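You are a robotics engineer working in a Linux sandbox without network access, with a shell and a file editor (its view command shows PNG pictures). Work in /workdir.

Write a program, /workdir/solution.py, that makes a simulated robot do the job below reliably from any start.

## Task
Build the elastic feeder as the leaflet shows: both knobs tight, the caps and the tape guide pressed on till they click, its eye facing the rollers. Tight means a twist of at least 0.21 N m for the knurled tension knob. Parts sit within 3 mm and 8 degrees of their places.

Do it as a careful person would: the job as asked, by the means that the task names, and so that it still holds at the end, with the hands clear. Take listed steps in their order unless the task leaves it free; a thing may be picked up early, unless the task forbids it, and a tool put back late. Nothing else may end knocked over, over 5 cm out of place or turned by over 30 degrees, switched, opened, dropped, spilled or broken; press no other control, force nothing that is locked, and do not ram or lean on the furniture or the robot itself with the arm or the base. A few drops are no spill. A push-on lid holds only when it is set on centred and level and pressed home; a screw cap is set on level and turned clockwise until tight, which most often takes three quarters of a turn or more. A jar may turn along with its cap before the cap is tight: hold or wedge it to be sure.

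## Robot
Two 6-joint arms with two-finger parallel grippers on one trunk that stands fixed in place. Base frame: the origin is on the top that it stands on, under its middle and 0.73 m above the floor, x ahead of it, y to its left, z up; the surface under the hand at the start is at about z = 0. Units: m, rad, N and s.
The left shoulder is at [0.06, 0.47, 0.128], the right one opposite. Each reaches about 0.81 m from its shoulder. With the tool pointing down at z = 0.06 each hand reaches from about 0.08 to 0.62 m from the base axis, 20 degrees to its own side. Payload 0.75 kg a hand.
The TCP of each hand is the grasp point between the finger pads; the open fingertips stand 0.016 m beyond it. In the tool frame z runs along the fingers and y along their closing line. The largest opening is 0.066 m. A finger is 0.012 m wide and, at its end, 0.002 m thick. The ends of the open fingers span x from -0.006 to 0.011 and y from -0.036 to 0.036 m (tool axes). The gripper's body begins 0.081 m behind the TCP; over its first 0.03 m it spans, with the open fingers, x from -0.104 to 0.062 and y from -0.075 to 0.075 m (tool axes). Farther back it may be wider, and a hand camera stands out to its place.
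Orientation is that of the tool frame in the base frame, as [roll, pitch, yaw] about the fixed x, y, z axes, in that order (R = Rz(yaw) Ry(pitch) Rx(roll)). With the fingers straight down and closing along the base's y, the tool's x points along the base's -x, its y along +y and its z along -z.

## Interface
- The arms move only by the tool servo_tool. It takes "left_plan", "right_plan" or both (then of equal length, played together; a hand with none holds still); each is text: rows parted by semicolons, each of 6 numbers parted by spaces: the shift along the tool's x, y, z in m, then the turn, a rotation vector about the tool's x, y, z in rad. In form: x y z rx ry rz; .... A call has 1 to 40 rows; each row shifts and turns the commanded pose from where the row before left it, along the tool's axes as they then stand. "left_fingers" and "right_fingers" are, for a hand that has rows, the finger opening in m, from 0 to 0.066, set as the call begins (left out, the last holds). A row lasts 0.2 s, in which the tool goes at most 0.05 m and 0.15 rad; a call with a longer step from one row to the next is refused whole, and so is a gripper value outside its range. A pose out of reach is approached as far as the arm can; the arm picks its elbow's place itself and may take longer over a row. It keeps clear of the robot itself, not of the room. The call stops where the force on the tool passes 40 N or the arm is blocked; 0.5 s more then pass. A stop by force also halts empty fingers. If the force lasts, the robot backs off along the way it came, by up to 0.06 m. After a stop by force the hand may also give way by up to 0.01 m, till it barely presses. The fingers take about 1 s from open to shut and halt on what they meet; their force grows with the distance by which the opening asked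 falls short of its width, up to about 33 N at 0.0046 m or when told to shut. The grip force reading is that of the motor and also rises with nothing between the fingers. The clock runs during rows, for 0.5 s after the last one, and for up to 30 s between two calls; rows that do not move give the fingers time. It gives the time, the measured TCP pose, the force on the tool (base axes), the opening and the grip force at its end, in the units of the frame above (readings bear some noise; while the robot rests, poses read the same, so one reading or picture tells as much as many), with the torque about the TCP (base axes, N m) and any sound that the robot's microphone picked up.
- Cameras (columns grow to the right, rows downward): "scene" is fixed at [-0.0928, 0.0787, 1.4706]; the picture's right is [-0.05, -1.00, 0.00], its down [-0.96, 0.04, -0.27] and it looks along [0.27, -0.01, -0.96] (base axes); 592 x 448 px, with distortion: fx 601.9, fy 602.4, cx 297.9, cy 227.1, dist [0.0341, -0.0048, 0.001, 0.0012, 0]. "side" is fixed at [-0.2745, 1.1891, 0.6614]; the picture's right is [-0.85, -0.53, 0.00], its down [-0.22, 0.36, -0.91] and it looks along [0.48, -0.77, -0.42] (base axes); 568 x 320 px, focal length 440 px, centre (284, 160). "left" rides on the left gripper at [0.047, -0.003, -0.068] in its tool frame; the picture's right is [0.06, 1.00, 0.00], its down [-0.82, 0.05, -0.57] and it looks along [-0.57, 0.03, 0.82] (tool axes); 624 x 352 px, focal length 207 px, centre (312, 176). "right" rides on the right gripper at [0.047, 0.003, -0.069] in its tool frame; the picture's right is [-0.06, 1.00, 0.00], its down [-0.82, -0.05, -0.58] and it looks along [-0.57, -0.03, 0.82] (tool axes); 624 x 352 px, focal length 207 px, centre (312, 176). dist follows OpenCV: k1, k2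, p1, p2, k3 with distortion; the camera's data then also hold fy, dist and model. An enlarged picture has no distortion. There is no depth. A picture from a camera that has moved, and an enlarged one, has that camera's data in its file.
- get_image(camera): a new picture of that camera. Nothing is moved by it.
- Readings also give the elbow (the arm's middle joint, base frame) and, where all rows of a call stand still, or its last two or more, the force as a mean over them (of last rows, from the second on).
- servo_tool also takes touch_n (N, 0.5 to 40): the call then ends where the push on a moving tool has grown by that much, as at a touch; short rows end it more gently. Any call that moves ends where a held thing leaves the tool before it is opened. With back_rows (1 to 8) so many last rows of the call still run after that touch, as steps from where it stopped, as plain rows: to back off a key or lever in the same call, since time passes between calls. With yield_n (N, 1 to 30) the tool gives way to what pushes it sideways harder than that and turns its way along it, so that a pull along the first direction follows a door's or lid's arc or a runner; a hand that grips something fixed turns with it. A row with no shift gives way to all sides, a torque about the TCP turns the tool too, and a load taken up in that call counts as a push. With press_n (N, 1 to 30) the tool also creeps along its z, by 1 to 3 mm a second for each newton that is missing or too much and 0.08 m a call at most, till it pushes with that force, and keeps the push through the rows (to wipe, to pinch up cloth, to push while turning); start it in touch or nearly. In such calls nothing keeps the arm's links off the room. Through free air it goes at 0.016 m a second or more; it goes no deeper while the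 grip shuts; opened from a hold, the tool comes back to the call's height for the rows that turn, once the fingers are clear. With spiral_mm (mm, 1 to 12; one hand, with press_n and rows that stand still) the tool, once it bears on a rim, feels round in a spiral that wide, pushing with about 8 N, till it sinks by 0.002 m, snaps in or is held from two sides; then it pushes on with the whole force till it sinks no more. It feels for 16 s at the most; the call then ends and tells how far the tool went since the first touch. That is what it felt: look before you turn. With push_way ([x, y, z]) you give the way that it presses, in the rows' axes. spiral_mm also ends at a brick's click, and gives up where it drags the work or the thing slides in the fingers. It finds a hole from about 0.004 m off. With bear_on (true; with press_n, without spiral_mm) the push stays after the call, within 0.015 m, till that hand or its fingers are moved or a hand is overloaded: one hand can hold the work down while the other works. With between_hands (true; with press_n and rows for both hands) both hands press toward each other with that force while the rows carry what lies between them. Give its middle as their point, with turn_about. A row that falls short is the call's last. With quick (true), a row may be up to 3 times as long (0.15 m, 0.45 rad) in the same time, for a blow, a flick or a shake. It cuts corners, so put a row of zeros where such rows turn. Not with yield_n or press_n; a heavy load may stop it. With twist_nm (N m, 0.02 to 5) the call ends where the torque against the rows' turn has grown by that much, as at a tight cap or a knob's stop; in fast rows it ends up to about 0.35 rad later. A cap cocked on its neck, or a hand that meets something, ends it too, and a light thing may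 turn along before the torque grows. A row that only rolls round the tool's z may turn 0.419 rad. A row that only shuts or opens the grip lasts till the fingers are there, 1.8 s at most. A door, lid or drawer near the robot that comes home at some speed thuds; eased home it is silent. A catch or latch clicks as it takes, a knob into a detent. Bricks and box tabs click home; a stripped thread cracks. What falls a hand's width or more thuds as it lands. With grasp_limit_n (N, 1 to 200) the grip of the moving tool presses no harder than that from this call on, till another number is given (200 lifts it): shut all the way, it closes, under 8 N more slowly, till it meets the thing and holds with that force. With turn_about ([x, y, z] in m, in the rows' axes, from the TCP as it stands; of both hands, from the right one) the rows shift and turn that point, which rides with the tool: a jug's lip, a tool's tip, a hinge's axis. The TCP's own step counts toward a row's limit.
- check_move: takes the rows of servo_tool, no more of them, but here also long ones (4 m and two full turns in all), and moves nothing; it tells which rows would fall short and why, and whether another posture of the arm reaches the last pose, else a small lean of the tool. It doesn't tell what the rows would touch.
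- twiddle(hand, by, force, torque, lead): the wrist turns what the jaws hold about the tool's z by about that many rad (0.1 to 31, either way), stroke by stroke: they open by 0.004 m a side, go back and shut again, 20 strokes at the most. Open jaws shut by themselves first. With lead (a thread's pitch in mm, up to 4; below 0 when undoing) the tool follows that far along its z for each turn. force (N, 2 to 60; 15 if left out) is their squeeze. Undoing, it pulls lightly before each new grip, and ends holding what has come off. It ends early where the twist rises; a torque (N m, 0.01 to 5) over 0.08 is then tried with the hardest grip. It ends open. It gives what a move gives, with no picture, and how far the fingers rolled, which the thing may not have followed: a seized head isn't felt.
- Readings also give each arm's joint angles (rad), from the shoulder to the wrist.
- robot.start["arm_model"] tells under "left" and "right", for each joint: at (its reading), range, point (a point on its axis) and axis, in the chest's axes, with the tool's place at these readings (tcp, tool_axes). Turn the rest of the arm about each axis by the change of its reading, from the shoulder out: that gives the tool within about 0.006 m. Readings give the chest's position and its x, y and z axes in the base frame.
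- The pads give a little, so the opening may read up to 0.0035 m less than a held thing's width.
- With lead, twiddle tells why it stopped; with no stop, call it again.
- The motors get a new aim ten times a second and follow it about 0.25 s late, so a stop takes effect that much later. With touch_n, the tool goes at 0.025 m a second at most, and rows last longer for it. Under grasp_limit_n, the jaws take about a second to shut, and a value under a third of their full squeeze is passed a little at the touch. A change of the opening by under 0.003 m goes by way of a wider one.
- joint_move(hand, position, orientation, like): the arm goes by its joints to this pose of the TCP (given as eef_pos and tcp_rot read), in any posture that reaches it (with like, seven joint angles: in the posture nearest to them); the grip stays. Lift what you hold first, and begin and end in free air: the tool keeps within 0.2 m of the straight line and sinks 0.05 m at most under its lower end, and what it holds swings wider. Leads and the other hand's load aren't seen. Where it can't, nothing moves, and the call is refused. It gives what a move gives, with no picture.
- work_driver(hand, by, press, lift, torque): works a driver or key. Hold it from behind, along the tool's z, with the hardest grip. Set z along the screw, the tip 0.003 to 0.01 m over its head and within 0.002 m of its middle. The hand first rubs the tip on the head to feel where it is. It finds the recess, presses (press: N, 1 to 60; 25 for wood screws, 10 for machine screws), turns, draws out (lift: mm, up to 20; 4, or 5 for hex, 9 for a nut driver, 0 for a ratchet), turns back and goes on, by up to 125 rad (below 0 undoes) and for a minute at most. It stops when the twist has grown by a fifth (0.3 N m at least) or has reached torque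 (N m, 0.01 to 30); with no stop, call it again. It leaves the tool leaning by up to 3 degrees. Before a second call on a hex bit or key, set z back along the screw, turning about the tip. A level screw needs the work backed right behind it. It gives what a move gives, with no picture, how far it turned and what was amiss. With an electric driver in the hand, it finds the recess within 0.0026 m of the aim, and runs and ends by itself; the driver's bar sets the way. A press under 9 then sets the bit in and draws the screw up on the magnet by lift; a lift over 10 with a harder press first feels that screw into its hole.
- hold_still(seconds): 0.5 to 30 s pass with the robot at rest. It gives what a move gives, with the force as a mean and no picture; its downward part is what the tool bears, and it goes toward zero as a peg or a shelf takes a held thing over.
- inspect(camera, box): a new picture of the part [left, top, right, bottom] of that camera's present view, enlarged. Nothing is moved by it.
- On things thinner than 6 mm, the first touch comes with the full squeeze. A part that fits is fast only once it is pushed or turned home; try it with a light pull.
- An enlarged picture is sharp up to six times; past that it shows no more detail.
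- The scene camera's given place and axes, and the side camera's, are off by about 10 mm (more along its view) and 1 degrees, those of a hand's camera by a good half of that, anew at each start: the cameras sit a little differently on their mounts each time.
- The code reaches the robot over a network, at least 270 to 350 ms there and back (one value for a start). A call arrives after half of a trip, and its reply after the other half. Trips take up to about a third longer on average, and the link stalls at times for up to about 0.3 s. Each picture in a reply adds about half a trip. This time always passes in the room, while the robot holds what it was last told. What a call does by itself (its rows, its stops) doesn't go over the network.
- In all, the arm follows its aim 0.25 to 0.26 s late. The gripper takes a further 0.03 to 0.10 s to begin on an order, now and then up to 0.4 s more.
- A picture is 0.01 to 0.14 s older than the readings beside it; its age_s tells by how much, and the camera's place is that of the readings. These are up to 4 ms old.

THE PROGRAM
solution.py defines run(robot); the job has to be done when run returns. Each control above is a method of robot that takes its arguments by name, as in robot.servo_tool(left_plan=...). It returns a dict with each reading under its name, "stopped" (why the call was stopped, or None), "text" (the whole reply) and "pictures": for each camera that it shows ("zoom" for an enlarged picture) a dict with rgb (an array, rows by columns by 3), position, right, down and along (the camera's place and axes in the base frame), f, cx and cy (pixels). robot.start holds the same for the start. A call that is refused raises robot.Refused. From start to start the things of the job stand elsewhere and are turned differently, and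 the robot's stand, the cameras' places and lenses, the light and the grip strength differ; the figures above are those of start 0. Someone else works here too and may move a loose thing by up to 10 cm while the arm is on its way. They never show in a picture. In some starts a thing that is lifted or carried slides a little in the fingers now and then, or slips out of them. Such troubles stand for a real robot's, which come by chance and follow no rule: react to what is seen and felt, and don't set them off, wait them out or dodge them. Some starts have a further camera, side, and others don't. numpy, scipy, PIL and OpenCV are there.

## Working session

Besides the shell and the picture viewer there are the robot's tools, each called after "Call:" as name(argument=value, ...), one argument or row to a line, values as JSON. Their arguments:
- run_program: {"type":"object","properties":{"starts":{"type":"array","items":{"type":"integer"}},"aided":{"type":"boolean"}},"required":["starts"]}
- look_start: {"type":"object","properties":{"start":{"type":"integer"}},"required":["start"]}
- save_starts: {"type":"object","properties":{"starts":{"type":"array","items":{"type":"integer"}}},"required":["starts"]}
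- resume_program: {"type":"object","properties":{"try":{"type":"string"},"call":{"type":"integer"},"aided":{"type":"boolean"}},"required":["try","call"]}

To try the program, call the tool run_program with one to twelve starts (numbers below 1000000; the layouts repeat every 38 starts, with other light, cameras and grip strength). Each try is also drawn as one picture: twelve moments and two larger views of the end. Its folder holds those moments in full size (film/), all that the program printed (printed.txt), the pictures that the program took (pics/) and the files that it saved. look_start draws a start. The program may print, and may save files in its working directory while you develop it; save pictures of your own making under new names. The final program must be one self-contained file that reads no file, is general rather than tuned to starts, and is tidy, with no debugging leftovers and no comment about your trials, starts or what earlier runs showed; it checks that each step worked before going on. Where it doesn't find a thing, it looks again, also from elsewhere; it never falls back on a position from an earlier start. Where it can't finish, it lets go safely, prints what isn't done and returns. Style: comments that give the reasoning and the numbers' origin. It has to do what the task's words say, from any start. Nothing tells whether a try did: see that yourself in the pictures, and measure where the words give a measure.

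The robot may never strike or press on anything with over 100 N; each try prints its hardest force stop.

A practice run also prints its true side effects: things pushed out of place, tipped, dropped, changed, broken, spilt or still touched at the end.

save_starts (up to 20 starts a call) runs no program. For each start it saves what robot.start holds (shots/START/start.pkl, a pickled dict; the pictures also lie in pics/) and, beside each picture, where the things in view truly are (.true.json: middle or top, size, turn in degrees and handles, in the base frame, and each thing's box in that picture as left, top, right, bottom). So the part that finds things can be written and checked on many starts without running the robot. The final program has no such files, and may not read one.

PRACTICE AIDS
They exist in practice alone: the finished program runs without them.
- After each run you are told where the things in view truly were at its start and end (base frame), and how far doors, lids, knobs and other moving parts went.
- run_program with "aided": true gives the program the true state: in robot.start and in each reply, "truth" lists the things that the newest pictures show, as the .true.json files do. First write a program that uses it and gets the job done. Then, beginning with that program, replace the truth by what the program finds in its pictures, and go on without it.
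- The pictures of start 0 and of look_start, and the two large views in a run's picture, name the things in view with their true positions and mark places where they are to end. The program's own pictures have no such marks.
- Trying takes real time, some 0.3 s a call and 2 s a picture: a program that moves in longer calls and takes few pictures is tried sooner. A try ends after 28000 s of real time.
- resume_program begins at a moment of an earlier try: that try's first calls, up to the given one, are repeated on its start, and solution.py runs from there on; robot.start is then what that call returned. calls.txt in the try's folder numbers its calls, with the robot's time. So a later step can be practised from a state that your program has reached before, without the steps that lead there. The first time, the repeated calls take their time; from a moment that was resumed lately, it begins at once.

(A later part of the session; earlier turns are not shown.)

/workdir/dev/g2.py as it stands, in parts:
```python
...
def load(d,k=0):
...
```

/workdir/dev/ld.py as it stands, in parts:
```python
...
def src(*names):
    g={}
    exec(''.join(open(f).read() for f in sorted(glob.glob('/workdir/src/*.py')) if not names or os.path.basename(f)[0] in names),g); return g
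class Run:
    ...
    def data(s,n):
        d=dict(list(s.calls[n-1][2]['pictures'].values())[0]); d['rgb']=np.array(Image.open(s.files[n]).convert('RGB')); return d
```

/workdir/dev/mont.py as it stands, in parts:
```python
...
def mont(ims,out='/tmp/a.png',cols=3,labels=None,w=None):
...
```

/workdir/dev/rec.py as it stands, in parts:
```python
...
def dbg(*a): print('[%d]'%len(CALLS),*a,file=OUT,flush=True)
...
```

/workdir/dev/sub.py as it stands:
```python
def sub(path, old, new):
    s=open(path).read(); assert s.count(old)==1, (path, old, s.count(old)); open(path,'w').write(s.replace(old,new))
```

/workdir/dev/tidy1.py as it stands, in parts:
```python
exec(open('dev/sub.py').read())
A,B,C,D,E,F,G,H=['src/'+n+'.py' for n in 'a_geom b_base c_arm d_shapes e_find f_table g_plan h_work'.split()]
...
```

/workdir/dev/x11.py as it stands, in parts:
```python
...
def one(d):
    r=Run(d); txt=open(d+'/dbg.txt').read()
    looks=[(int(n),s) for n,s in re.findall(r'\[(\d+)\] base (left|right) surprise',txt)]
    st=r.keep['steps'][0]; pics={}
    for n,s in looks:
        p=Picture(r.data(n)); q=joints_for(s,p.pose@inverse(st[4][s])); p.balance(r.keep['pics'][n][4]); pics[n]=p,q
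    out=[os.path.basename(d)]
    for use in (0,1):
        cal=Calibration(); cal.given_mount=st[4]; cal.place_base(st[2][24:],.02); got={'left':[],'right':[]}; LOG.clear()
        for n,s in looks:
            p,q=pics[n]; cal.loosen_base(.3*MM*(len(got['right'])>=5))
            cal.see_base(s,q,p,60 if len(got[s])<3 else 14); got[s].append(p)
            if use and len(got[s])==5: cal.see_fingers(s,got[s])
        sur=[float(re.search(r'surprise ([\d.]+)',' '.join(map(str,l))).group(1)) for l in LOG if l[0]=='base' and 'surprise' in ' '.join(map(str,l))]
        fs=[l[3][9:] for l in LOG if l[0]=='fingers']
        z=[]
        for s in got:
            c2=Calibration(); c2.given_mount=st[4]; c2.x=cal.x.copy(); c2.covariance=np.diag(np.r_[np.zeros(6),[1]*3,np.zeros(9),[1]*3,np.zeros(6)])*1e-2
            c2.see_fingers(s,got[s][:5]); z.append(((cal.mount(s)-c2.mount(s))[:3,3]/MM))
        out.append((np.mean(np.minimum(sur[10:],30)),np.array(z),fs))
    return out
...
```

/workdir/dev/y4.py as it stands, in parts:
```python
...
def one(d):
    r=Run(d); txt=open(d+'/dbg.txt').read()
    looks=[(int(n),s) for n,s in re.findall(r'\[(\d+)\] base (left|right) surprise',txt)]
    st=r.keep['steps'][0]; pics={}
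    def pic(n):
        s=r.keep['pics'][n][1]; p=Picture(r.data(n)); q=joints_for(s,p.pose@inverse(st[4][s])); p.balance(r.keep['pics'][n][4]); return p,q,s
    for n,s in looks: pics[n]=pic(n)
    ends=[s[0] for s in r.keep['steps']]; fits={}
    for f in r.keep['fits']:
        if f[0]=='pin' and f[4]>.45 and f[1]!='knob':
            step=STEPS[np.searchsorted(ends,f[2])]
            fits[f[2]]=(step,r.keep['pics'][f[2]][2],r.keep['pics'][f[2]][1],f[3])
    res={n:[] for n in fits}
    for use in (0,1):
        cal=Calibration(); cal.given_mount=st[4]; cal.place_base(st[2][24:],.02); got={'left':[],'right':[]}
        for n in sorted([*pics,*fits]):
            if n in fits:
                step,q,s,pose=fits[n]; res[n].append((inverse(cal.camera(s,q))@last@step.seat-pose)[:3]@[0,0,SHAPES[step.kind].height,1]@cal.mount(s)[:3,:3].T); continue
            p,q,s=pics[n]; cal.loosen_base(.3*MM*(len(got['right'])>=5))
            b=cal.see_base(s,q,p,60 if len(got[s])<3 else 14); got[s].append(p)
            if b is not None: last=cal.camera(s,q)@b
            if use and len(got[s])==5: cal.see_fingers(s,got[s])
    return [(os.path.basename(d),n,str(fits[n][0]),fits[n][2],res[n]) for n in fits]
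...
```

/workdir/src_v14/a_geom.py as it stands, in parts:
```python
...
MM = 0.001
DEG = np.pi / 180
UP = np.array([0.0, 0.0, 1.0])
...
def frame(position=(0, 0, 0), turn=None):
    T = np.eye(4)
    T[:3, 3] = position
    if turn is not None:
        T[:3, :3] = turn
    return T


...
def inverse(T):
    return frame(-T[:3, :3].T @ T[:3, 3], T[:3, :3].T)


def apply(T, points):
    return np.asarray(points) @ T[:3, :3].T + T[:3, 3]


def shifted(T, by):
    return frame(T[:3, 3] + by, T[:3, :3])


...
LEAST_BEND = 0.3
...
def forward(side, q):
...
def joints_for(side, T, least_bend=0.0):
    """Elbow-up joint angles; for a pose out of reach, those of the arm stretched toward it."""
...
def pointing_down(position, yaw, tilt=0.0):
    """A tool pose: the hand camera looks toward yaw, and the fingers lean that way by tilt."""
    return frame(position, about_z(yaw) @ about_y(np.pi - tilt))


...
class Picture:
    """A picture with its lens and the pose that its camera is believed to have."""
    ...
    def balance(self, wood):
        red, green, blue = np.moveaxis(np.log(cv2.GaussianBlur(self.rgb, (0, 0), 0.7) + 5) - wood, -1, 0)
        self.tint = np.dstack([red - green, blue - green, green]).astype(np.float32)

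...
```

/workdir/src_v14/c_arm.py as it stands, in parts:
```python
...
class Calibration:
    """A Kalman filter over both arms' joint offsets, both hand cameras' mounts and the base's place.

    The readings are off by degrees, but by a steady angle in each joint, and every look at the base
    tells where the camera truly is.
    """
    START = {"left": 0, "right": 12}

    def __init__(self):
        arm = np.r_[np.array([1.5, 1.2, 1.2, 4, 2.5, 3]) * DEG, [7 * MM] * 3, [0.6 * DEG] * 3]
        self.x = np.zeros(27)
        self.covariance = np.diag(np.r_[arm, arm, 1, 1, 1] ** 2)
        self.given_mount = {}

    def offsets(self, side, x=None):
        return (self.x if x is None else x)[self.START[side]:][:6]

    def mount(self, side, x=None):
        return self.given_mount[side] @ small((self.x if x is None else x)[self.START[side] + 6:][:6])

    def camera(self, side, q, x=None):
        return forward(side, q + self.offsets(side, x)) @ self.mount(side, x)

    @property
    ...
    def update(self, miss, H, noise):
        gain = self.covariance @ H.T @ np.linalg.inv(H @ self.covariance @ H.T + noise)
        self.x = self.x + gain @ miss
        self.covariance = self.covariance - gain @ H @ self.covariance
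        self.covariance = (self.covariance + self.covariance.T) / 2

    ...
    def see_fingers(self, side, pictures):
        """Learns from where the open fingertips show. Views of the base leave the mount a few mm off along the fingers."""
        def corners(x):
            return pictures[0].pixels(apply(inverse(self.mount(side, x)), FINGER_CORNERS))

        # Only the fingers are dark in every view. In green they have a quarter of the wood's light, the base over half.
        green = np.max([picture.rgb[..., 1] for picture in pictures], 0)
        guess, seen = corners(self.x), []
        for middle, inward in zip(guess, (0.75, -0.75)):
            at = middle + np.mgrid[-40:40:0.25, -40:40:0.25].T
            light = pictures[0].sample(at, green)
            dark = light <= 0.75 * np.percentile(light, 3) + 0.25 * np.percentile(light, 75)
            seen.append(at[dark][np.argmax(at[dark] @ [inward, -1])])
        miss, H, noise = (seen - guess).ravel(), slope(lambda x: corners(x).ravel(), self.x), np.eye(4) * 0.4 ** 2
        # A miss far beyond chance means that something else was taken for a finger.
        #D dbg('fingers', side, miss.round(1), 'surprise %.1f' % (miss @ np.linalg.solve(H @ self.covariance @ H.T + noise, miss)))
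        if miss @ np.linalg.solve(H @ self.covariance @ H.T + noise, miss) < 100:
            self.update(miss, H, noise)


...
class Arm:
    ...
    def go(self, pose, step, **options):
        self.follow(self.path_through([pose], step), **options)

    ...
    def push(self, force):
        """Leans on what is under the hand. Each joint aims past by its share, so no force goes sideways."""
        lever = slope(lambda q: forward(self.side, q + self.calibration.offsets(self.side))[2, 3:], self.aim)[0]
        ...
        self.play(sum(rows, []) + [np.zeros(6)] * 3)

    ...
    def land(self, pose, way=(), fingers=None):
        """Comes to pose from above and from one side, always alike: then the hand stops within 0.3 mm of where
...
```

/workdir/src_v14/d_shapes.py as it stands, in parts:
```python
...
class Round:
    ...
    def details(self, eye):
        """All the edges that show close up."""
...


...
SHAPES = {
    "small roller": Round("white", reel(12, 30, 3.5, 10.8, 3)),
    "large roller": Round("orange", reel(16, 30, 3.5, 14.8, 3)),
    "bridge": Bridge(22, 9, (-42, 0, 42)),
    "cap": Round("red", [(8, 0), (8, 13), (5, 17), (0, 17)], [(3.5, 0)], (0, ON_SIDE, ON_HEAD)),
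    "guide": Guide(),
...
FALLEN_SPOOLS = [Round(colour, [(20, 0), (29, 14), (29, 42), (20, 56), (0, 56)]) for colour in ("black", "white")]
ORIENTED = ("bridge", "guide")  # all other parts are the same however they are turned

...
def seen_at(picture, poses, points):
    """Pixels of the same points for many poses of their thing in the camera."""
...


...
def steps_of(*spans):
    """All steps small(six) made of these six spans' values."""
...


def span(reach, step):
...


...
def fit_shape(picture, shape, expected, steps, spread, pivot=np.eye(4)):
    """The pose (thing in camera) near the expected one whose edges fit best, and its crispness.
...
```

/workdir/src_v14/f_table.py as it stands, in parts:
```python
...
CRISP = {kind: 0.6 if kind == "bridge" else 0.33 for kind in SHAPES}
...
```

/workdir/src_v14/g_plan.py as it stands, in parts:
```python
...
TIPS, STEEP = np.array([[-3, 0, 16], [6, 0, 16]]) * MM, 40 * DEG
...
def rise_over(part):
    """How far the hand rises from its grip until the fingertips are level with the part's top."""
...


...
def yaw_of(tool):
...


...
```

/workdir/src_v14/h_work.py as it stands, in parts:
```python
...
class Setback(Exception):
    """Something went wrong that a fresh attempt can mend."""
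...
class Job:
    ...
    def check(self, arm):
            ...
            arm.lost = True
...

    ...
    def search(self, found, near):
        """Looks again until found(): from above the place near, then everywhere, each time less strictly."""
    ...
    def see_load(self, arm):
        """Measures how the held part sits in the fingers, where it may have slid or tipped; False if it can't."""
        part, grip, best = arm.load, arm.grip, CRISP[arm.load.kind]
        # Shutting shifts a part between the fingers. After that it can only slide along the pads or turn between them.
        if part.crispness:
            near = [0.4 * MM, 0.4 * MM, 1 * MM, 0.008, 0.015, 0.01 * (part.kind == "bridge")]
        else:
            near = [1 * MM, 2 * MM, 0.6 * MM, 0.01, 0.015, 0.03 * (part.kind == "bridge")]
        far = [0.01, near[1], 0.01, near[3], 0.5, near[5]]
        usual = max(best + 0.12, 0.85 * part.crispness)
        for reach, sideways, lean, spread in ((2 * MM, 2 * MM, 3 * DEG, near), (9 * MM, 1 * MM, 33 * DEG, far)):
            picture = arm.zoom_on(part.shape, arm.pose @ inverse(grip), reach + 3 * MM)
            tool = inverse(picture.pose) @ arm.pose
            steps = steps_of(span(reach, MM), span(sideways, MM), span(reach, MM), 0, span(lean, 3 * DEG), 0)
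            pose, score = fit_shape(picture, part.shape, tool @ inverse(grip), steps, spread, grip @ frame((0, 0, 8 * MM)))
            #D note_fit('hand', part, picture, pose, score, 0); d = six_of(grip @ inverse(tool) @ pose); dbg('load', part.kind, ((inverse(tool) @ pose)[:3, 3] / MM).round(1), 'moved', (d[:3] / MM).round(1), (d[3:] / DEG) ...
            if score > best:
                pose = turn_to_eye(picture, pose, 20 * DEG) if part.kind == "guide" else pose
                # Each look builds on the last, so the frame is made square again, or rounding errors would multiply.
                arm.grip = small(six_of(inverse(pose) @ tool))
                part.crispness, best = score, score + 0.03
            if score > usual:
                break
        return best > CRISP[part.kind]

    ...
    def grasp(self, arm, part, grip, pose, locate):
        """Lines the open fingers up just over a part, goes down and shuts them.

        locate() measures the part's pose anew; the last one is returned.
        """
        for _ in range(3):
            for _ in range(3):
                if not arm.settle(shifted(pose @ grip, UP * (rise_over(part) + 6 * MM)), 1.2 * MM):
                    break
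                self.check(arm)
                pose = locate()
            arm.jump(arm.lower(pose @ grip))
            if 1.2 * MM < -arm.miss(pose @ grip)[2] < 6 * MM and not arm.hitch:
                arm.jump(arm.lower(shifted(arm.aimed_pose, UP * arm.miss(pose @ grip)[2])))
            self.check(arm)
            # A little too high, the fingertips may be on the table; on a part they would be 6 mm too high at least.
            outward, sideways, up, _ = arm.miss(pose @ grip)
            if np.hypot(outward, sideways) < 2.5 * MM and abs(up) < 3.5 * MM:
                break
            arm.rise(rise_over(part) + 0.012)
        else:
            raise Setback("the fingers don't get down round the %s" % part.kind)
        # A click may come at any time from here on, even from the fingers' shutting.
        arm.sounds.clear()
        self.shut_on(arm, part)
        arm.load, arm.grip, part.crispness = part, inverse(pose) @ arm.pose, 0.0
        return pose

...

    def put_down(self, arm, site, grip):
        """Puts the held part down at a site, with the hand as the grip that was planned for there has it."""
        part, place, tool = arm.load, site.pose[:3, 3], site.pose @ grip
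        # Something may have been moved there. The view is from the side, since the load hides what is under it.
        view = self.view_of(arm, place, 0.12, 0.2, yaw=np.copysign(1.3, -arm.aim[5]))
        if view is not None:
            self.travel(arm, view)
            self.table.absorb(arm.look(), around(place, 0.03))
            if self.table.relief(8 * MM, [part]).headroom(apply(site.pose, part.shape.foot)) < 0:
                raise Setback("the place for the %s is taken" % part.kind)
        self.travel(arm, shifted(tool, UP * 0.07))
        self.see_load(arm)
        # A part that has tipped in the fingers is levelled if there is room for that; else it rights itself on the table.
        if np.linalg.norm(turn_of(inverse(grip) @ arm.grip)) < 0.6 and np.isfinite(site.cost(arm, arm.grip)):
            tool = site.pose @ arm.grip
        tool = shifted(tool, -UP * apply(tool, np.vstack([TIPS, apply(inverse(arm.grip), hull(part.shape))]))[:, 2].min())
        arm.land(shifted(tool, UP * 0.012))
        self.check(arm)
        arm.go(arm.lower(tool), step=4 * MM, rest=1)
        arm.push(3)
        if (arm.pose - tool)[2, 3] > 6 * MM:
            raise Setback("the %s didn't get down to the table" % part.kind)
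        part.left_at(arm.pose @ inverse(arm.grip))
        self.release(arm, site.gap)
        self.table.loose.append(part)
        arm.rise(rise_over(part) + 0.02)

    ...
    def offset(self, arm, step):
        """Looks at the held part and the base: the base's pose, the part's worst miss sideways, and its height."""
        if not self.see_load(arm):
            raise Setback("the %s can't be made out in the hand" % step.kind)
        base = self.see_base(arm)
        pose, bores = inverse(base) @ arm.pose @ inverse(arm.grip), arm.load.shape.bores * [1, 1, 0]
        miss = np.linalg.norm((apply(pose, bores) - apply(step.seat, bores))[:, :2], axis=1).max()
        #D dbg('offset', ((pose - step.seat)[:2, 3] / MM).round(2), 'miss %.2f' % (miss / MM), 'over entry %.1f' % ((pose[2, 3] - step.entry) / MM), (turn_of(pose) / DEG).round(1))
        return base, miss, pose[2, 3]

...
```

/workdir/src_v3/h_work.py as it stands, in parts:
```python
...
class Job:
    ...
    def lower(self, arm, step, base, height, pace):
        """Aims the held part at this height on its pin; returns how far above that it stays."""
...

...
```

```bash
cd /workdir && grep -nE 'forward\(|joints_for\(|\.offsets\(|\[24|27|calibration\.x' src/*.py | grep -v '#D' | cut -c1-170; sed -n 1,110p src/a_geom.py
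```

```text
src/a_geom.py:108:def forward(side, q):
src/a_geom.py:117:def joints_for(side, T, least_bend=0.0):
src/a_geom.py:139:           "yellow": ((-9, 0.1), (-9, -0.35), ANY), "green": ((-9, -0.27), (0.05, 0.32), (-0.9, 9)),
src/c_arm.py:21:        self.x = np.zeros(27)
src/c_arm.py:32:        return forward(side, q + self.offsets(side, x)) @ self.mount(side, x)
src/c_arm.py:36:        return on_table(*self.x[24:])
src/c_arm.py:40:        self.x[24:] = place
src/c_arm.py:41:        self.covariance[24:], self.covariance[:, 24:] = 0, 0
src/c_arm.py:45:        self.covariance[24:, 24:] += np.diag(np.array([spread, spread, spread / BASE_HALF[0]]) ** 2)
src/c_arm.py:50:            return inverse(self.camera(side, q + play, x)) @ on_table(*x[24:])
src/c_arm.py:133:        start = forward(side, self.counted(robot.start["arm_model"][side]["at"]))
src/c_arm.py:150:        self.q = (joints_for(self.side, read) + self.counted(reply[self.side + "_joint angles"])) / 2
src/c_arm.py:161:        return forward(self.side, self.q + self.calibration.offsets(self.side))
src/c_arm.py:165:        return forward(self.side, self.aim + self.calibration.offsets(self.side))
src/c_arm.py:170:        return -forward(self.side, self.q)[:3, 2] @ self.reply[self.side + "_torque"]
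src/c_arm.py:180:        levers = slope(lambda q: apply(forward(self.side, q), self.tip), self.q)
src/c_arm.py:188:        return joints_for(self.side, pose) - self.calibration.offsets(self.side)
src/c_arm.py:192:        q = joints_for(self.side, pose, LEAST_BEND) - self.calibration.offsets(self.side)
src/c_arm.py:201:        command = forward(self.side, aim - friction_lag(aim, self.direction) + np.r_[np.zeros(5), self.trim[3]])
src/c_arm.py:206:        path, offsets = [self.aim if start is None else start], self.calibration.offsets(self.side)
src/c_arm.py:209:            origin = forward(self.side, first + offsets)[:3, 3]
src/c_arm.py:212:                between = forward(self.side, first + (last - first) * share + offsets)
src/c_arm.py:256:        lever = slope(lambda q: forward(self.side, q + self.calibration.offsets(self.side))[2, 3:], self.aim)[0]
src/c_arm.py:288:        above = joints_for(self.side, shifted(pose, about_z(heading(pose[:3, 3] - SHOULDER[self.side])) @ [0, -6 * MM, 12 * MM]))
src/c_arm.py:290:        above[1] = min(above[1], joints_for(self.side, pose)[1] - 0.01)
src/c_arm.py:291:        above = forward(self.side, above)
src/c_arm.py:322:        like = np.insert(self.counted(np.insert(joints_for(self.side, command), 2, 0)), 2, 0)
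src/c_arm.py:342:        self.q = joints_for(self.side, picture.pose @ inverse(self.calibration.given_mount[self.side]))
"""Builds the elastic feeder in the leaflet's order, with two arms and their cameras.

The arms' readings are off by degrees and their joints stick, while a bore is only 0.5 mm wider in radius than its pin.
So each arm is first calibrated against the feeder's base, and before a part goes onto its pin, the part and the base are
measured by the same hand camera, so that what is left of that camera's error cancels. Each part is seen to be down
before the next is fetched, the caps and the guide are heard to click, and the knobs are turned until their twist is felt.
Whatever goes wrong raises a Setback: the hands are freed, and the step is tried again from what the cameras then show.

Lengths are in m and angles in rad unless a comment says otherwise; poses are in the robot's base frame.
"""
import re
from itertools import chain, product

import cv2
import numpy as np
from scipy.spatial.transform import Rotation

MM = 0.001
DEG = np.pi / 180
UP = np.array([0.0, 0.0, 1.0])


# ---------------------------------------------------------------- frames (4 x 4 matrices)

def frame(position=(0, 0, 0), turn=None):
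    T = np.eye(4)
    T[:3, 3] = position
    if turn is not None:
        T[:3, :3] = turn
    return T


def turn_by(vector):
    return cv2.Rodrigues(np.asarray(vector, float))[0]


def turn_of(R):
    return Rotation.from_matrix(R[:3, :3]).as_rotvec()


def about_y(angle):
    c, s = np.cos(angle), np.sin(angle)
    return np.array([[c, 0, s], [0, 1, 0], [-s, 0, c]])


def about_z(angle):
    c, s = np.cos(angle), np.sin(angle)
    return np.array([[c, -s, 0], [s, c, 0], [0, 0, 1]])


def small(six):
    """The frame that is shifted by six[:3] and turned by the vector six[3:]."""
    return frame(six[:3], turn_by(six[3:]))


def six_of(T):
    return np.r_[T[:3, 3], turn_of(T)]


def inverse(T):
    return frame(-T[:3, :3].T @ T[:3, 3], T[:3, :3].T)


def apply(T, points):
    return np.asarray(points) @ T[:3, :3].T + T[:3, 3]


def shifted(T, by):
    return frame(T[:3, 3] + by, T[:3, :3])


def on_table(x, y, yaw):
    return frame((x, y, 0), about_z(yaw))


def unit(v):
    return v / (np.linalg.norm(v, axis=-1, keepdims=True) + 1e-12)


def wrap(angle):
    return (angle + np.pi) % (2 * np.pi) - np.pi


def heading(v):
    return np.arctan2(v[1], v[0])


def slope(function, x, step=1e-5):
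    """Jacobian by differences."""
    y = function(x)
    return np.array([(function(x + d) - y) / step for d in np.eye(len(x)) * step]).T


# ---------------------------------------------------------------- the arms' geometry

# Link sizes as robot.start["arm_model"] gives them. The joints, in order: waist, shoulder, elbow,
# forearm roll, wrist bend, wrist roll.
SHOULDER = {"left": np.array([0.06, 0.47, 0.128]), "right": np.array([0.06, -0.47, 0.128])}
UPPER_ARM = np.array([0.06, 0.0, 0.3])
FOREARM, HAND = 0.3, 0.1997
# The joints' ranges less a margin for the readings' offsets. The elbow stays bent, since a straighter arm
# reaches only 7 mm farther and misses its aim by centimetres.
LEAST_BEND = 0.3
JOINT_LOW = np.array([-2.9, -1.6, 0.2 + LEAST_BEND, -1.2, 0.35, -2.85])
JOINT_HIGH = np.array([2.9, 1.14, 2.95, 1.2, 2.10, 2.85])


def forward(side, q):
    R = about_z(q[0]) @ about_y(q[1])
    elbow = SHOULDER[side] + R @ UPPER_ARM
```

```bash
cd /workdir && cat > /tmp/e.py <<'E'
exec(open('dev/sub.py').read())
p='src/c_arm.py'
sub(p,'''over both arms' joint offsets, both hand cameras' mounts and the base's place.''','''over each arm's joint offsets, camera mount and shift of the whole hand, and the base's place.''')
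sub(p,'''    START = {"left": 0, "right": 12}''','''    START = {"left": 0, "right": 15}''')
sub(p,'''[7 * MM] * 3, [0.6 * DEG] * 3]
        self.x = np.zeros(27)''','''[7 * MM] * 3, [0.6 * DEG] * 3, [4 * MM] * 3]
        self.x = np.zeros(33)''')
sub(p,'''    def camera(self, side, q, x=None):
        return forward(side, q + self.offsets(side, x)) @ self.mount(side, x)
''','''    def shift(self, side, x=None):
        return (self.x if x is None else x)[self.START[side] + 12:][:3]

    def tool(self, side, q, x=None):
        return forward(side, q + self.offsets(side, x)) @ frame(self.shift(side, x))

    def readings(self, side, pose, least_bend=0.0):
        return joints_for(side, pose @ frame(-self.shift(side)), least_bend) - self.offsets(side)

    def camera(self, side, q, x=None):
        return self.tool(side, q, x) @ self.mount(side, x)
''')
s=open(p).read().replace('24:','-3:'); open(p,'w').write(s)
sub(p,'forward(self.side, self.q + self.calibration.offsets(self.side))','self.calibration.tool(self.side, self.q)')
sub(p,'forward(self.side, self.aim + self.calibration.offsets(self.side))','self.calibration.tool(self.side, self.aim)')
sub(p,'return joints_for(self.side, pose) - self.calibration.offsets(self.side)','return self.calibration.readings(self.side, pose)')
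sub(p,'''        q = joints_for(self.side, pose, LEAST_BEND) - self.calibration.offsets(self.side)
        return np.clip(q, JOINT''','''        return np.clip(self.calibration.readings(self.side, pose, LEAST_BEND), JOINT''')
sub(p,'path, offsets = [self.aim if start is None else start], self.calibration.offsets(self.side)','path = [self.aim if start is None else start]')
sub(p,'forward(self.side, first + offsets)','self.calibration.tool(self.side, first)')
sub(p,'forward(self.side, first + (last - first) * share + offsets)','self.calibration.tool(self.side, first + (last - first) * share)')
sub(p,'forward(self.side, q + self.calibration.offsets(self.side))[2, 3:]','self.calibration.tool(self.side, q)[2, 3:]')
E
python /tmp/e.py; cd dev; sed -i 's/st\[2\]\[24:\]/st[2][-3:]/' y2.py y4.py x11.py; sed -i 's/np.r_\[np.zeros(6),\[1\]\*3,np.zeros(9),\[1\]\*3,np.zeros(6)\]/np.r_[np.zeros(6),[1]*3,np.zeros(12),[1]*3,np.zeros(9)]/; s/Pool(4)/Pool(2)/' x11.py; time python y4.py; python x11.py | tail -2
```

```text
037 180 mean [[-0.08, -0.11, -0.01], [-0.08, -0.11, -0.01]] rms [[0.35, 0.39, 0.39], [0.34, 0.39, 0.39]]
038 179 mean [[-0.05, -0.25, 0.05], [-0.05, -0.25, 0.05]] rms [[0.39, 0.46, 0.46], [0.38, 0.46, 0.46]]
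041 148 mean [[-0.13, -0.15, 0.06], [-0.12, -0.15, 0.06]] rms [[0.44, 0.45, 0.44], [0.44, 0.45, 0.44]]
041_start328 13 mean [[-0.16, 0.21, 0.19], [-0.15, 0.21, 0.19]] rms [[0.37, 0.43, 0.61], [0.37, 0.43, 0.61]]
041_start320 15 mean [[-0.32, -0.06, -0.04], [-0.32, -0.06, -0.02]] rms [[0.64, 0.39, 0.5], [0.64, 0.41, 0.51]]
041_start319 15 mean [[-0.05, -0.35, 0.06], [-0.05, -0.35, 0.07]] rms [[0.35, 0.53, 0.34], [0.34, 0.53, 0.34]]
1.178321267527684 [-0.1169  0.2843  0.1447] [0.9654 0.9637 1.9422]
1.1742182623570827 [-0.0176 -0.0013  0.0684] [0.1153 0.0586 0.1624]
real	1m51.088s
user	3m17.509s
sys	0m1.936s
```

```bash
cd /workdir && cat > /tmp/e.py <<'E'
exec(open('dev/sub.py').read())
p='src/c_arm.py'
sub(p,'[4 * MM] * 3]','[3 * MM] * 3]')
sub(p,"Views of the base leave the mount a few mm off along the fingers.","Views of the base can't tell a shifted camera from a shifted hand.")
E
python /tmp/e.py; cd dev; grep -nE 'SETBACK|==|force' ../runs/041_start317/dbg.txt | sed -E 's/ +/ /g' | cut -d: -f2- | cut -c1-110 | sed -n '12,60p'; sed -n 1,75p ../src/g_plan.py
```

```text
[392] == the plate on the outer spindle left cost 0.0 direct [0.578 0.338] tilt 0.00 lean 0.0
[428] == the plate on the inner spindle left cost 1.0 direct [0.397 0.157] tilt 0.24 lean 0.0
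[460] == the black spool on the outer spindle left cost 0.2 direct [0.226 0.343] tilt 0.00 lean 0.0
[504] == the white spool on the inner spindle left cost 1.0 direct [0.399 0.44 ] tilt 0.24 lean 0.0
[518] SETBACK the spool can't be made out in the hand
[529] SETBACK the left arm was held up: it didn't arrive
[542] . l 4 [185. 204. 60.] err [ 8.4 -7.4 21.3] F [1. 0. 0.] w 53.9 t [ -0. 0. -12. -1.] stopped in row 3 (le
[543] SETBACK the spool didn't get down to the table
[556] SETBACK the left arm was held up: it didn't arrive
[568] . l 0 [341. 425. 60.] err [ 1.7 -3.3 18.3] F [-1. 1. 8.] w 53.6 t [-0. 0. -2. -1.] stopped (left hand): 
[568] SETBACK the left arm was held up: stopped (left hand): the force on the tool passed its limit at 51 N (t
[580] . l 0 [254. 255. 58.] err [-2.4 -4.1 14.3] F [-1. 0. 3.] w 53.6 t [-0. 0. -2. -1.] stopped (left hand): 
[580] SETBACK the left arm was held up: stopped (left hand): the force on the tool passed its limit at 40 N (t
[589] . l 0 [319. 504. 62.] err [ 0.8 -0.6 11.6] F [-1. 5. 6.] w 53.8 t [-0. 0. -2. -1.] stopped (left hand): 
[589] SETBACK the left arm was held up: stopped (left hand): the force on the tool passed its limit at 40 N (t
[601] . l 0 [261. 253. 57.] err [-1.3 -6.1 15.2] F [-0. 0. 3.] w 53.6 t [-0. 0. -2. -1.] stopped (left hand): 
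[601] SETBACK the left arm was held up: stopped (left hand): the force on the tool passed its limit at 40 N (t
[616] . l 4 [142. 221. 57.] err [-2.6 -2.8 21.3] F [1. 2. 5.] w 53.6 t [ -0. 0. -10. -1.] stopped in row 2 (le
[617] SETBACK the spool didn't get down to the table
[629] . l 4 [183. 209. 57.] err [-2. -4.2 21.7] F [-2. 9. 30.] w 53.5 t [ -0. 0. -11. -1.] stopped in row 2 (l
[630] SETBACK the spool didn't get down to the table
[643] . l 0 [280. 332. 57.] err [-0.6 -3.5 11.4] F [-1. 1. 4.] w 53.5 t [-0. 0. -3. -1.] stopped (left hand): 
[643] SETBACK the left arm was held up: stopped (left hand): the force on the tool passed its limit at 42 N (t
[658] . l 4 [243. 282. 58.] err [ 0.9 -1.7 21. ] F [-0. 1. 5.] w 53.7 t [-0. 0. -9. -1.] stopped in row 2 (lef
[659] SETBACK the spool didn't get down to the table
[673] . l 4 [280. 281. 54.] err [ 4.8 -7.6 17.1] F [ 2. -0. 2.] w 54.4 t [ -0. 0. -10. -1.] stopped in row 3 (
[674] SETBACK the spool didn't get down to the table
[687] . l 0 [312. 392. 53.] err [ 3.1 -4.6 14.3] F [-1. 2. 6.] w 53.9 t [-0. 0. -2. -1.] stopped (left hand): 
[687] SETBACK the left arm was held up: stopped (left hand): the force on the tool passed its limit at 44 N (t
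[700] . l 0 [341. 413. 57.] err [ 3.2 -3.8 10.3] F [ 1. 1. -0.] w 53.9 t [-0. 0. -2. -1.] stopped (left hand):
[700] SETBACK the left arm was held up: stopped (left hand): the force on the tool passed its limit at 41 N (t
[713] . l 4 [251. 245. 50.] err [ 3.6 -5.6 13.4] F [1. 0. 1.] w 54.3 t [-0. 0. -5. -1.] stopped in row 4 (left
[714] SETBACK the spool didn't get down to the table
[732] == the white spool on the inner spindle left cost 1.1 direct [0.203 0.25 ] tilt 0.24 lean 0.0
[769] == the collar on the outer spindle left cost 0.5 direct [0.393 0.341] tilt 0.00 lean 0.0
[803] == the collar on the inner spindle left cost 1.5 direct [0.328 0.145] tilt 0.24 lean 0.0
[814] SETBACK the collar slipped out
[820] == the collar on the inner spindle left cost 1.5 direct [0.334 0.141] tilt 0.24 lean 0.0
[851] == the knob on the outer spindle right cost 1.1 direct [ 0.364 -0.371] tilt 0.00 lean 0.0
[987] == the knob on the inner spindle right cost 0.5 direct [ 0.399 -0.033] tilt 0.00 lean 0.0


# ---------------------------------------------------------------- choosing the arm and the grip

# How far above a part's foot the fingertips stay, in mm: deep grips hold best and press in line.
TIP_HEIGHT = {"small roller": 7, "large roller": 7, "spool": 22, "guide": 8, "cap": 4.5, "knob": 3,
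              "collar": 2.5, "bridge": 2, "pad": 2, "plate": 2}
# Leaning the fingers outward lengthens the reach by 0.2 m per rad; leaning them back keeps the hand off the shoulder.
TILTS = np.array([0.0, 0.12, 0.24, 0.36, 0.48, -0.26, -0.52])
ROUND = np.arange(-180, 180, 10) * DEG
# The gap between each open finger and a part: wide to take it, narrow among the pins.
WIDE_GAP, NARROW_GAP = 8 * MM, 4 * MM
# The corners of the fingertips in the tool frame, and the most that the hand can lean before its body meets the table.
TIPS, STEEP = np.array([[-3, 0, 16], [6, 0, 16]]) * MM, 40 * DEG


def grip_on(part, yaw, tilt, ahead=0.0, bank=0.0):
    """The tool's pose in the frame of a part that it holds. ahead: off the part's middle, toward yaw. bank: a lean sideways."""
    tool = pointing_down((0, 0, 0), yaw, tilt) @ frame(turn=turn_by([bank, 0, 0]))
    tips = TIP_HEIGHT[part.kind] * MM
    held = min(part.shape.height - tips, 0.024)
    # The middle of the pads' touch lies on the part's axis. The fingers are centred 2 mm off the tool's z,
    # but a knob belongs on that z, round which the wrist rolls.
    tool[:2, 3] = -apply(tool, [0 if part.kind == "knob" else 2 * MM, 0, 0.016 - held / 2])[:2]
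    tool[2, 3] = tips + abs(bank) * part.shape.radius - apply(tool, TIPS)[:, 2].min()
    return shifted(tool, about_z(yaw)[:, 0] * ahead)


def grip_across(shape, lean, yaw, tilt):
    """The tool's pose, in the frame on the table under a part with this lean, with the pads' ends on the part's middle."""
    tool = pointing_down((0, 0, 0), yaw, tilt)
    tool[:3, 3] = apply(attitude(shape, lean), UP * shape.height / 2) - apply(tool, [2 * MM, 0, 12 * MM])
    return shifted(tool, UP * max(0, 2.5 * MM - apply(tool, TIPS)[:, 2].min()))


def rise_over(part):
    """How far the hand rises from its grip until the fingertips are level with the part's top."""
    return part.top - (2 if part.lean else TIP_HEIGHT[part.kind]) * MM


def opening_for(part, gap):
    return min(0.066, 2 * (part.shape.radius + gap))


def turns_allowed(part):
    """Yaws of a grip in the part's frame: the bridge is held across, the guide's eye must lie between the fingers."""
    if part.kind == "bridge":
        return np.array([-90, 90]) * DEG
    if part.kind == "guide":
        return np.array([-110, -100, -90, -80, -70, 70, 80, 90, 100, 110]) * DEG
    return ROUND


def stances(part, rough):
    """Pairs of a grip's (tilt, ahead, bank) and what its unsteadiness costs, the steadiest first.

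    The bridge allows only two yaws. For a rough carry out of a tight place it may also be held off its middle, and with
    a bank of 0.12 rad, which takes the hand's body 12 mm aside and lifts one fingertip by only 3 mm.
    """
    odd = [(0, 0)]
    if rough and part.kind == "bridge":
        odd = product(np.array([0, -20, 20, -30, 30, -40, 40]) * MM, (0, -0.12, 0.12))
    # A knob's knurled rim holds poorly in leaning fingers.
    weights = [14 if part.kind == "knob" else 4, 0.05 / MM, 10]
    return sorted((((tilt, *rest), np.abs([tilt, *rest]) @ weights) for rest in odd for tilt in TILTS), key=lambda pair: pair[1])


class Surroundings:
    """The table as it is for one part: all else on it, with ever wider margins."""

    def __init__(self, table, part):
        self.part, self.mishaps, self.base = part, table.mishaps, table.calibration.base
        self.reliefs = [table.relief(margin, [part]) for margin in (1.5 * MM, 4 * MM, 8 * MM, 14 * MM)]

    def site(self, pose, gap=WIDE_GAP):
```

```bash
cd /workdir/dev && ./lg.sh 041_start317 508 730 '\. [lr] |base ' | grep load | cut -c1-90 | head -12; grep -n -E 'white spool|load spool|SETBACK' ../runs/038_start327/dbg.txt | sed -E 's/ +/ /g' | cut -d: -f2 | tail -12 | cut -c1-100; grep -n 'CRISP =' -A2 ../src/*.py; grep -n 'def left_at' -A16 ../src/f_table.py; grep -n 'def pointing_down' -A8 ../src/*.py; grep -n 'def yaw_of' -A4 ../src/*.py; cat mont.py
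```

```text
[514] load spool [10.3 0.2 36.1] moved [0.3 0.8 1.2] [0.3 -0.6 0.] 0.68
[517] load spool [10.4 0.3 35.4] moved [-0.3 -0. 0.6] [-0.1 0.3 0.] 0.18
[518] load spool [12.5 0.2 43.3] moved [-0.5 -0.2 -7.5] [0.9 -2.4 0.] 0.26
[526] load spool [10.2 0.3 36.4] moved [0.2 -0.1 -0.2] [-0.2 0. -0.] 0.16
[527] load spool [6.9 -0.6 23.6] moved [-0.5 -0.8 12.9] [9.8 5.4 0.] 0.35
[538] load spool [6.7 -0.4 22.1] moved [-0.3 0.4 1.5] [0.3 0.3 0.1] 0.35
[539] load spool [10.3 -0.7 29.8] moved [-0.6 0. -7.1] [5.3 14.5 -0.] 0.45
[553] load spool [10.6 -0.7 30.5] moved [-0. -0.3 -0.7] [0.4 -0.2 0.1] 0.41
[554] load spool [16.1 -0.7 35.9] moved [0.1 0.5 -8.3] [6.1 -1.3 0.1] 0.44
[565] load spool [12.2 -0.6 30.2] moved [-0.2 1.4 -0.8] [-0.2 -0.1 0.1] 0.33
[566] load spool [13. -0.5 27.4] moved [-0.4 3.9 0.8] [0.6 -0. 0.1] 0.39
[577] load spool [13.5 -0.5 31.] moved [-1. -1.7 -3.] [0.7 -0.7 0.2] 0.44
[493] load spool [17.2 0.2 32.8] moved [ 0.1 -0. 0.1] [0. 0.1 0. ] 0.71
[497] load spool [17.1 0.2 32.7] moved [-0. 0. 0.] [0. 0.1 0. ] 0.72
[500] load spool [17.2 0.2 32.7] moved [ 0. -0. -0.] [ 0. -0.1 -0. ] 0.68
[512] == the white spool on the inner spindle left cost 1.1 direct [0.235 0.315] tilt 0.24 lean 0.0
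[525] load spool [10.3 0.5 36.4] moved [-0.2 0.1 -0.1] [0.2 0.3 0. ] 0.71
[528] load spool [10.3 0.2 36.3] moved [0.1 0.2 0.1] [ 0.2 0.1 -0. ] 0.18
[529] load spool [ 3.1 0.7 39.1] moved [-6. 4.8 -1. ] [1.8 2. 0. ] 0.27
[529] SETBACK the spool can't be made out in the hand
[537] load spool [10.3 0.1 36. ] moved [-0.3 -0.1 0.4] [-0.1 0. -0. ] 0.22
[538] load spool [15.7 0.4 26.7] moved [-3.7 6.5 8.2] [24.8 13.9 -0.2] 0.38
[545] == the white spool on the inner spindle left cost 1.3 direct [0.226 0.17 ] tilt 0.26 lean 0.0
[550] SETBACK the spool isn't where it was seen
../src/f_table.py:173:CRISP = {kind: 0.6 if kind == "bridge" else 0.33 for kind in SHAPES}
../src/f_table.py-174-
../src/f_table.py-175-
87:    def left_at(self, pose):
88-        """Notes how the part will come to rest when it is let go on the table in this pose."""
89-        self.lean, self.doubtful = min(self.shape.leans, key=lambda lean: abs(lean - np.arccos(np.clip(pose[2, 2], -1, 1)))), True
90-        self.pose = on_table(*apply(pose, UP * self.shape.height / 2)[:2], heading(pose[:, 2 if self.lean == ON_SIDE else 0]))
91-
92-
93-# ---------------------------------------------------------------- what stands in the way
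94-
95-class Relief:
96-    """The height of everything on the table, each thing widened by a margin."""
97-    CORNER, CELL = np.array([-0.3, -1.0]), 2 * MM
98-
99-    def __init__(self, margin):
100-        self.margin, self.heights, self.far_edge = margin, np.zeros((650, 1000), np.float32), np.inf
101-
102-    def add_post(self, at, radius, top):
103-        middle = (np.asarray(at[:2]) - self.CORNER) / self.CELL
../src/a_geom.py:128:def pointing_down(position, yaw, tilt=0.0):
../src/a_geom.py-129-    """A tool pose: the hand camera looks toward yaw, and the fingers lean that way by tilt."""
../src/a_geom.py-130-    return frame(position, about_z(yaw) @ about_y(np.pi - tilt))
../src/a_geom.py-131-
../src/a_geom.py-132-
../src/a_geom.py-133-# ---------------------------------------------------------------- pictures
../src/a_geom.py-134-
../src/a_geom.py-135-# Colours as ranges of log(red / green), log(blue / green) and log(green), each less that of the wood in
../src/a_geom.py-136-# the same camera: that takes the light and the camera's colour cast out.
../src/g_plan.py:225:def yaw_of(tool):
../src/g_plan.py-226-    return heading(tool[:3, 1]) - np.pi / 2
../src/g_plan.py-227-
../src/g_plan.py-228-
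../src/g_plan.py-229-def route(arm, goal, points, roomy, tight):
import sys
from PIL import Image, ImageDraw
def mont(ims,out='/tmp/a.png',cols=3,labels=None,w=None):
    ims=[Image.open(i) if isinstance(i,str) else Image.fromarray(i) for i in ims]
    if w: ims=[i.resize((w,int(i.height*w/i.width)),Image.LANCZOS) for i in ims]
    w=max(i.width for i in ims)+4; h=max(i.height for i in ims)+4
    W=Image.new('RGB',(w*min(cols,len(ims)),h*((len(ims)+cols-1)//cols)))
    for j,i in enumerate(ims):
        W.paste(i,((j%cols)*w,(j//cols)*h))
        if labels: ImageDraw.Draw(W).text(((j%cols)*w+3,(j//cols)*h+2),str(labels[j]),fill=(255,255,0))
    W.save(out)
if __name__=='__main__':
    mont(sys.argv[1:],labels=[a.split('/')[-1] for a in sys.argv[1:]])
```

```bash
cd /workdir/dev && cat > y5.py <<'E'
from ld import *
import time
g=src(); globals().update(g)
ims=[];lab=[]
for d,ns in (('041_start317',[514,518,527,539,554,566,578]),('038_start327',[529,538])):
    r=Run(d)
    for n in ns:
        if n not in r.files: continue
        k=r.keep['pics'][n]; p=Picture(r.data(n)); p.pose=k[0]; p.balance(k[4]); tool=inverse(p.pose)@k[3]; sh=SHAPES['spool']
        t=time.time(); F=[]
        for lean in (-1,0,1):
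            grip=frame(UP*(sh.height-1.5*MM))@pointing_down((0,0,0),0,lean)@frame((-2*MM,0,-14*MM))
            steps=steps_of(span(5*MM,MM),span(MM,MM),span(5*MM,MM),0,span(30*DEG,3*DEG),0)
            pose,score=fit_shape(p,sh,tool@inverse(grip),steps,[.01,.4*MM,.01,.008,.5,0],grip@frame((0,0,8*MM)))
            T=inverse(tool)@pose; F.append((score,pose,(apply(T,UP*sh.height)/MM).round(1),round(np.degrees(np.arctan2(T[0,2],-T[2,2])))))
        print(d,n,[(round(f[0],2),f[2].tolist(),f[3]) for f in F],round(time.time()-t,1))
        s,pose=max(F,key=lambda f:f[0])[:2]; im=np.ascontiguousarray(r.data(n)['rgb'])
        for u in seen_at(p,pose[None],sh.details(inverse(pose)[:3,3])[0])[0]: cv2.circle(im,tuple(int(v) for v in u.round()),1,(0,255,0),-1)
        ims.append(im); lab.append('%s %d %.2f'%(d,n,s))
mont(ims,labels=lab,w=400)
E
python y5.py | sed 's/np.float64//g'
```

```text
041_start317 514 [((0.2), [7.5, 0.1, 19.4], 48), ((0.33), [0.6, 0.4, 7.2], -8), ((0.25), [0.5, -0.0, 21.1], -52)] 0.8
041_start317 518 [((0.3), [2.2, 0.2, 17.5], 71), ((0.74), [4.4, 0.3, 12.1], -20), ((0.4), [1.0, -0.0, 16.1], -24)] 0.7
041_start317 527 [((0.67), [5.6, 0.5, 13.0], 24), ((0.74), [4.9, 0.0, 12.1], 15), ((0.31), [-4.7, -0.1, 8.6], -85)] 0.6
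041_start317 539 [((0.57), [5.4, 0.2, 10.1], 27), ((0.71), [4.4, 0.2, 13.0], -9), ((0.27), [-2.9, 0.1, 15.1], -85)] 0.7
041_start317 554 [((0.47), [8.6, 0.3, 10.0], 47), ((0.77), [1.6, 0.2, 9.3], -29), ((0.75), [2.0, 0.5, 9.3], -28)] 0.7
041_start317 566 [((0.34), [-0.3, -0.1, 14.4], 37), ((0.41), [1.6, 0.2, 9.2], -18), ((0.74), [0.3, 0.3, 9.7], -41)] 0.7
041_start317 578 [((0.38), [2.2, -0.3, 12.7], 49), ((0.4), [0.9, 0.4, 9.4], -15), ((0.76), [-0.1, 0.1, 9.7], -41)] 0.7
038_start327 529 [((0.27), [-1.7, 0.0, 14.0], 56), ((0.31), [5.1, -0.0, 17.2], 11), ((0.43), [1.4, 0.0, 16.3], -53)] 0.7
038_start327 538 [((0.37), [-1.4, 0.1, 13.8], 51), ((0.32), [-5.8, 0.0, 11.3], 18), ((0.46), [3.6, 0.3, 12.6], -61)] 0.7
```

View /tmp/a.png

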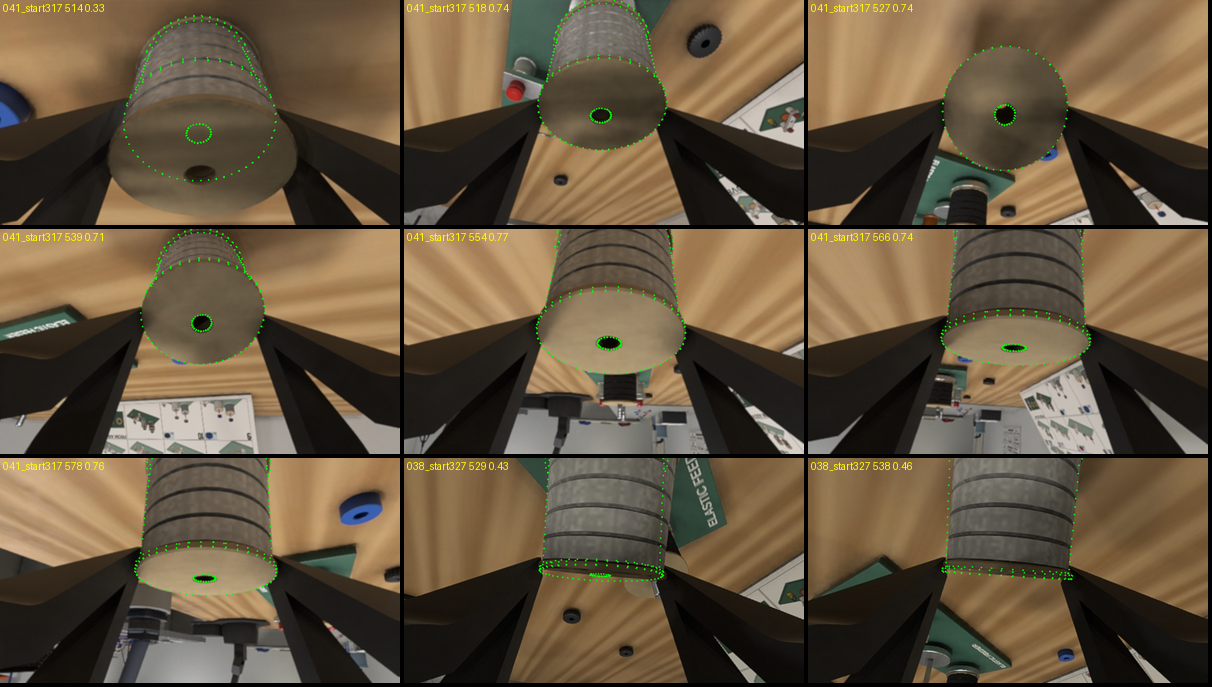

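```bash
cd /workdir && sed -n 48,70p src/f_table.py; cat > /tmp/e.py <<'E'
exec(open('dev/sub.py').read())
p='src/h_work.py'
sub(p,'''        for reach, sideways, lean, spread in ((2 * MM, 2 * MM, 3 * DEG, near), (9 * MM, 1 * MM, 33 * DEG, far)):
''','''        guesses = [(arm.grip, 2 * MM, 2 * MM, 3 * DEG, near), (arm.grip, 9 * MM, 1 * MM, 33 * DEG, far)]
        # A reel that slides farther is caught by its upper flange, and swings from the fingertips.
        for swing in (0, -1, 1) if part.kind in REELS else ():
            at_flange = pointing_down(UP * (part.shape.height - 1.5 * MM), yaw_of(arm.grip), swing)
            guesses.append((at_flange @ frame((-2 * MM, 0, -14 * MM)), 5 * MM, 1 * MM, 30 * DEG, far))
        for grip, reach, sideways, lean, spread in guesses:
''')
sub(p,'part, grip, best = arm.load, arm.grip, CRISP[arm.load.kind]','part, best = arm.load, CRISP[arm.load.kind]')
sub(p,'''        arm.load, arm.grip, part.crispness = part, inverse(pose) @ arm.pose, 0.0
''','''        # Whichever of the two gave way, the part is now midway between the fingers.
        grip = inverse(pose) @ arm.pose
        arm.load, arm.grip = part, grip @ frame((0, inverse(grip)[1, 3], 0))
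        part.crispness, part.stopped_short = 0.0, False
''')
sub(p,'''        arm.land(shifted(tool, UP * 0.012))
        self.check(arm)
        arm.go(arm.lower(tool), step=4 * MM, rest=1)
        arm.push(3)
        if (arm.pose - tool)[2, 3] > 6 * MM:
            raise Setback("the %s didn't get down to the table" % part.kind)
''','''        self.feel_down(arm, tool, rise_over(part))
        # Something unseen may lie under it. If it stops short in a second place too, it hangs lower than it seems to.
        if (arm.pose - tool)[2, 3] > 6 * MM and not part.stopped_short:
            part.stopped_short = True
            raise Setback("the %s didn't get down to the table" % part.kind)
''')
sub(p,'''    def put_down(self, arm, site, grip):''','''    def feel_down(self, arm, tool, doubt):
        """Lowers the load to the tool pose, or until it bears up to doubt above that; short stages keep that touch light."""
        arm.land(shifted(tool, UP * (doubt + 8 * MM)))
        self.check(arm)
        for height in np.arange(0, doubt + 3 * MM, 5 * MM)[::-1]:
            arm.go(arm.lower(shifted(tool, UP * height)), step=4 * MM, rest=1)
            if arm.hitch or (arm.pose - arm.aimed_pose)[2, 3] > 4 * MM:
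                return
        arm.push(3)

    def put_down(self, arm, site, grip):''')
sub(p,'''            raise Setback("the %s can't be made out in the hand" % step.kind)
''','''            raise Setback("the %s can't be made out in the hand" % step.kind)
        if step.kind in REELS and apply(arm.grip, TIPS)[:, 2].mean() > arm.load.shape.height - 0.01:
            raise Setback("the %s hangs by its flange" % step.kind)
''')
sub('src/d_shapes.py','''ORIENTED = (''','''REELS = ("small roller", "large roller", "spool")
ORIENTED = (''')
E
python /tmp/e.py; grep -n 'crispness' src/f_table.py; grep -hE -B1 -A6 'via ' runs/037*/dbg.txt | head -0; python - <<'E'
import re,glob,numpy as np
# lag after short downward "go" moves in free air (slide_down stages)
L=[]
for f in glob.glob('/workdir/runs/0[34][178]_start*/dbg.txt'):
    for l in open(f):
        m=re.search(r'\. [lr] ([3-6]) \[.*\] err \[(.*?)\] F \[(.*?)\]',l)
        if m and m[1]!='5' and abs(np.fromstring(m[3],sep=' ')[2])<4: L.append(np.fromstring(m[2],sep=' ')[2])
print(len(L),np.percentile(L,[1,10,50,90,97,99]))
E
```

```text
        self.lean, self.doubtful = 0, True  # doubtful: it may have fallen since its last close look
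        self.shades = []
        self.crispness = 0.0  # of the last look at it in the hand
        self.presses_due = 3

    @property
    def position(self):
        return self.pose[:3, 3]

    @property
    def top(self):
        return 2 * self.shape.radius if self.lean == ON_SIDE else self.shape.top

    @property
    def winding(self):
        return min(SHADES, key=lambda colour: abs(SHADES[colour] - np.median(self.shades))) if self.shades else None

    def overlaps(self, other):
        for a, b in ((self, other), (other, self)):
            x, y, _ = apply(inverse(a.pose), b.position)
            if a.shape.covers(x, y, b.shape.radius - 4 * MM):
                return True
        return False
50:        self.crispness = 0.0  # of the last look at it in the hand
172:# The crispness from which a close look counts. The bridge's long straight sides fit half well in many places.
554 [-8.645 -3.5   -1.05   5.3    8.382 10.788]
```

```bash
cd /workdir && cat > /tmp/e.py <<'E'
exec(open('dev/sub.py').read())
sub('src/f_table.py','''        self.presses_due = 3
''','''        self.stopped_short = False  # of the table, since it was last gripped
        self.presses_due = 3
''')
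E
python /tmp/e.py; python dev/build.py && python dev/undef.py; awk 'length>130' src/*.py | grep -v '#D'
```

```text
2462 lines
undefined set()
attrs ['CDLL', 'all', 'any', 'append', 'as_euler', 'as_matrix', 'as_rotvec', 'astype', 'copy', 'default_rng', 'dump', 'findall', 'format_exc', 'from_euler', 'from_matrix', 'from_rotvec', 'get', 'get_image', 'hold_still', 'inspect', 'inv', 'items', 'join', 'joint_move', 'mallopt', 'max', 'mean', 'min', 'norm', 'pop', 'process_time', 'ravel', 'reduce', 'remove', 'reshape', 'round', 'servo_tool', 'setdefault', 'solve', 'sort', 'sum', 'svd', 'time', 'tolist', 'transpose', 'values']
unused []
```

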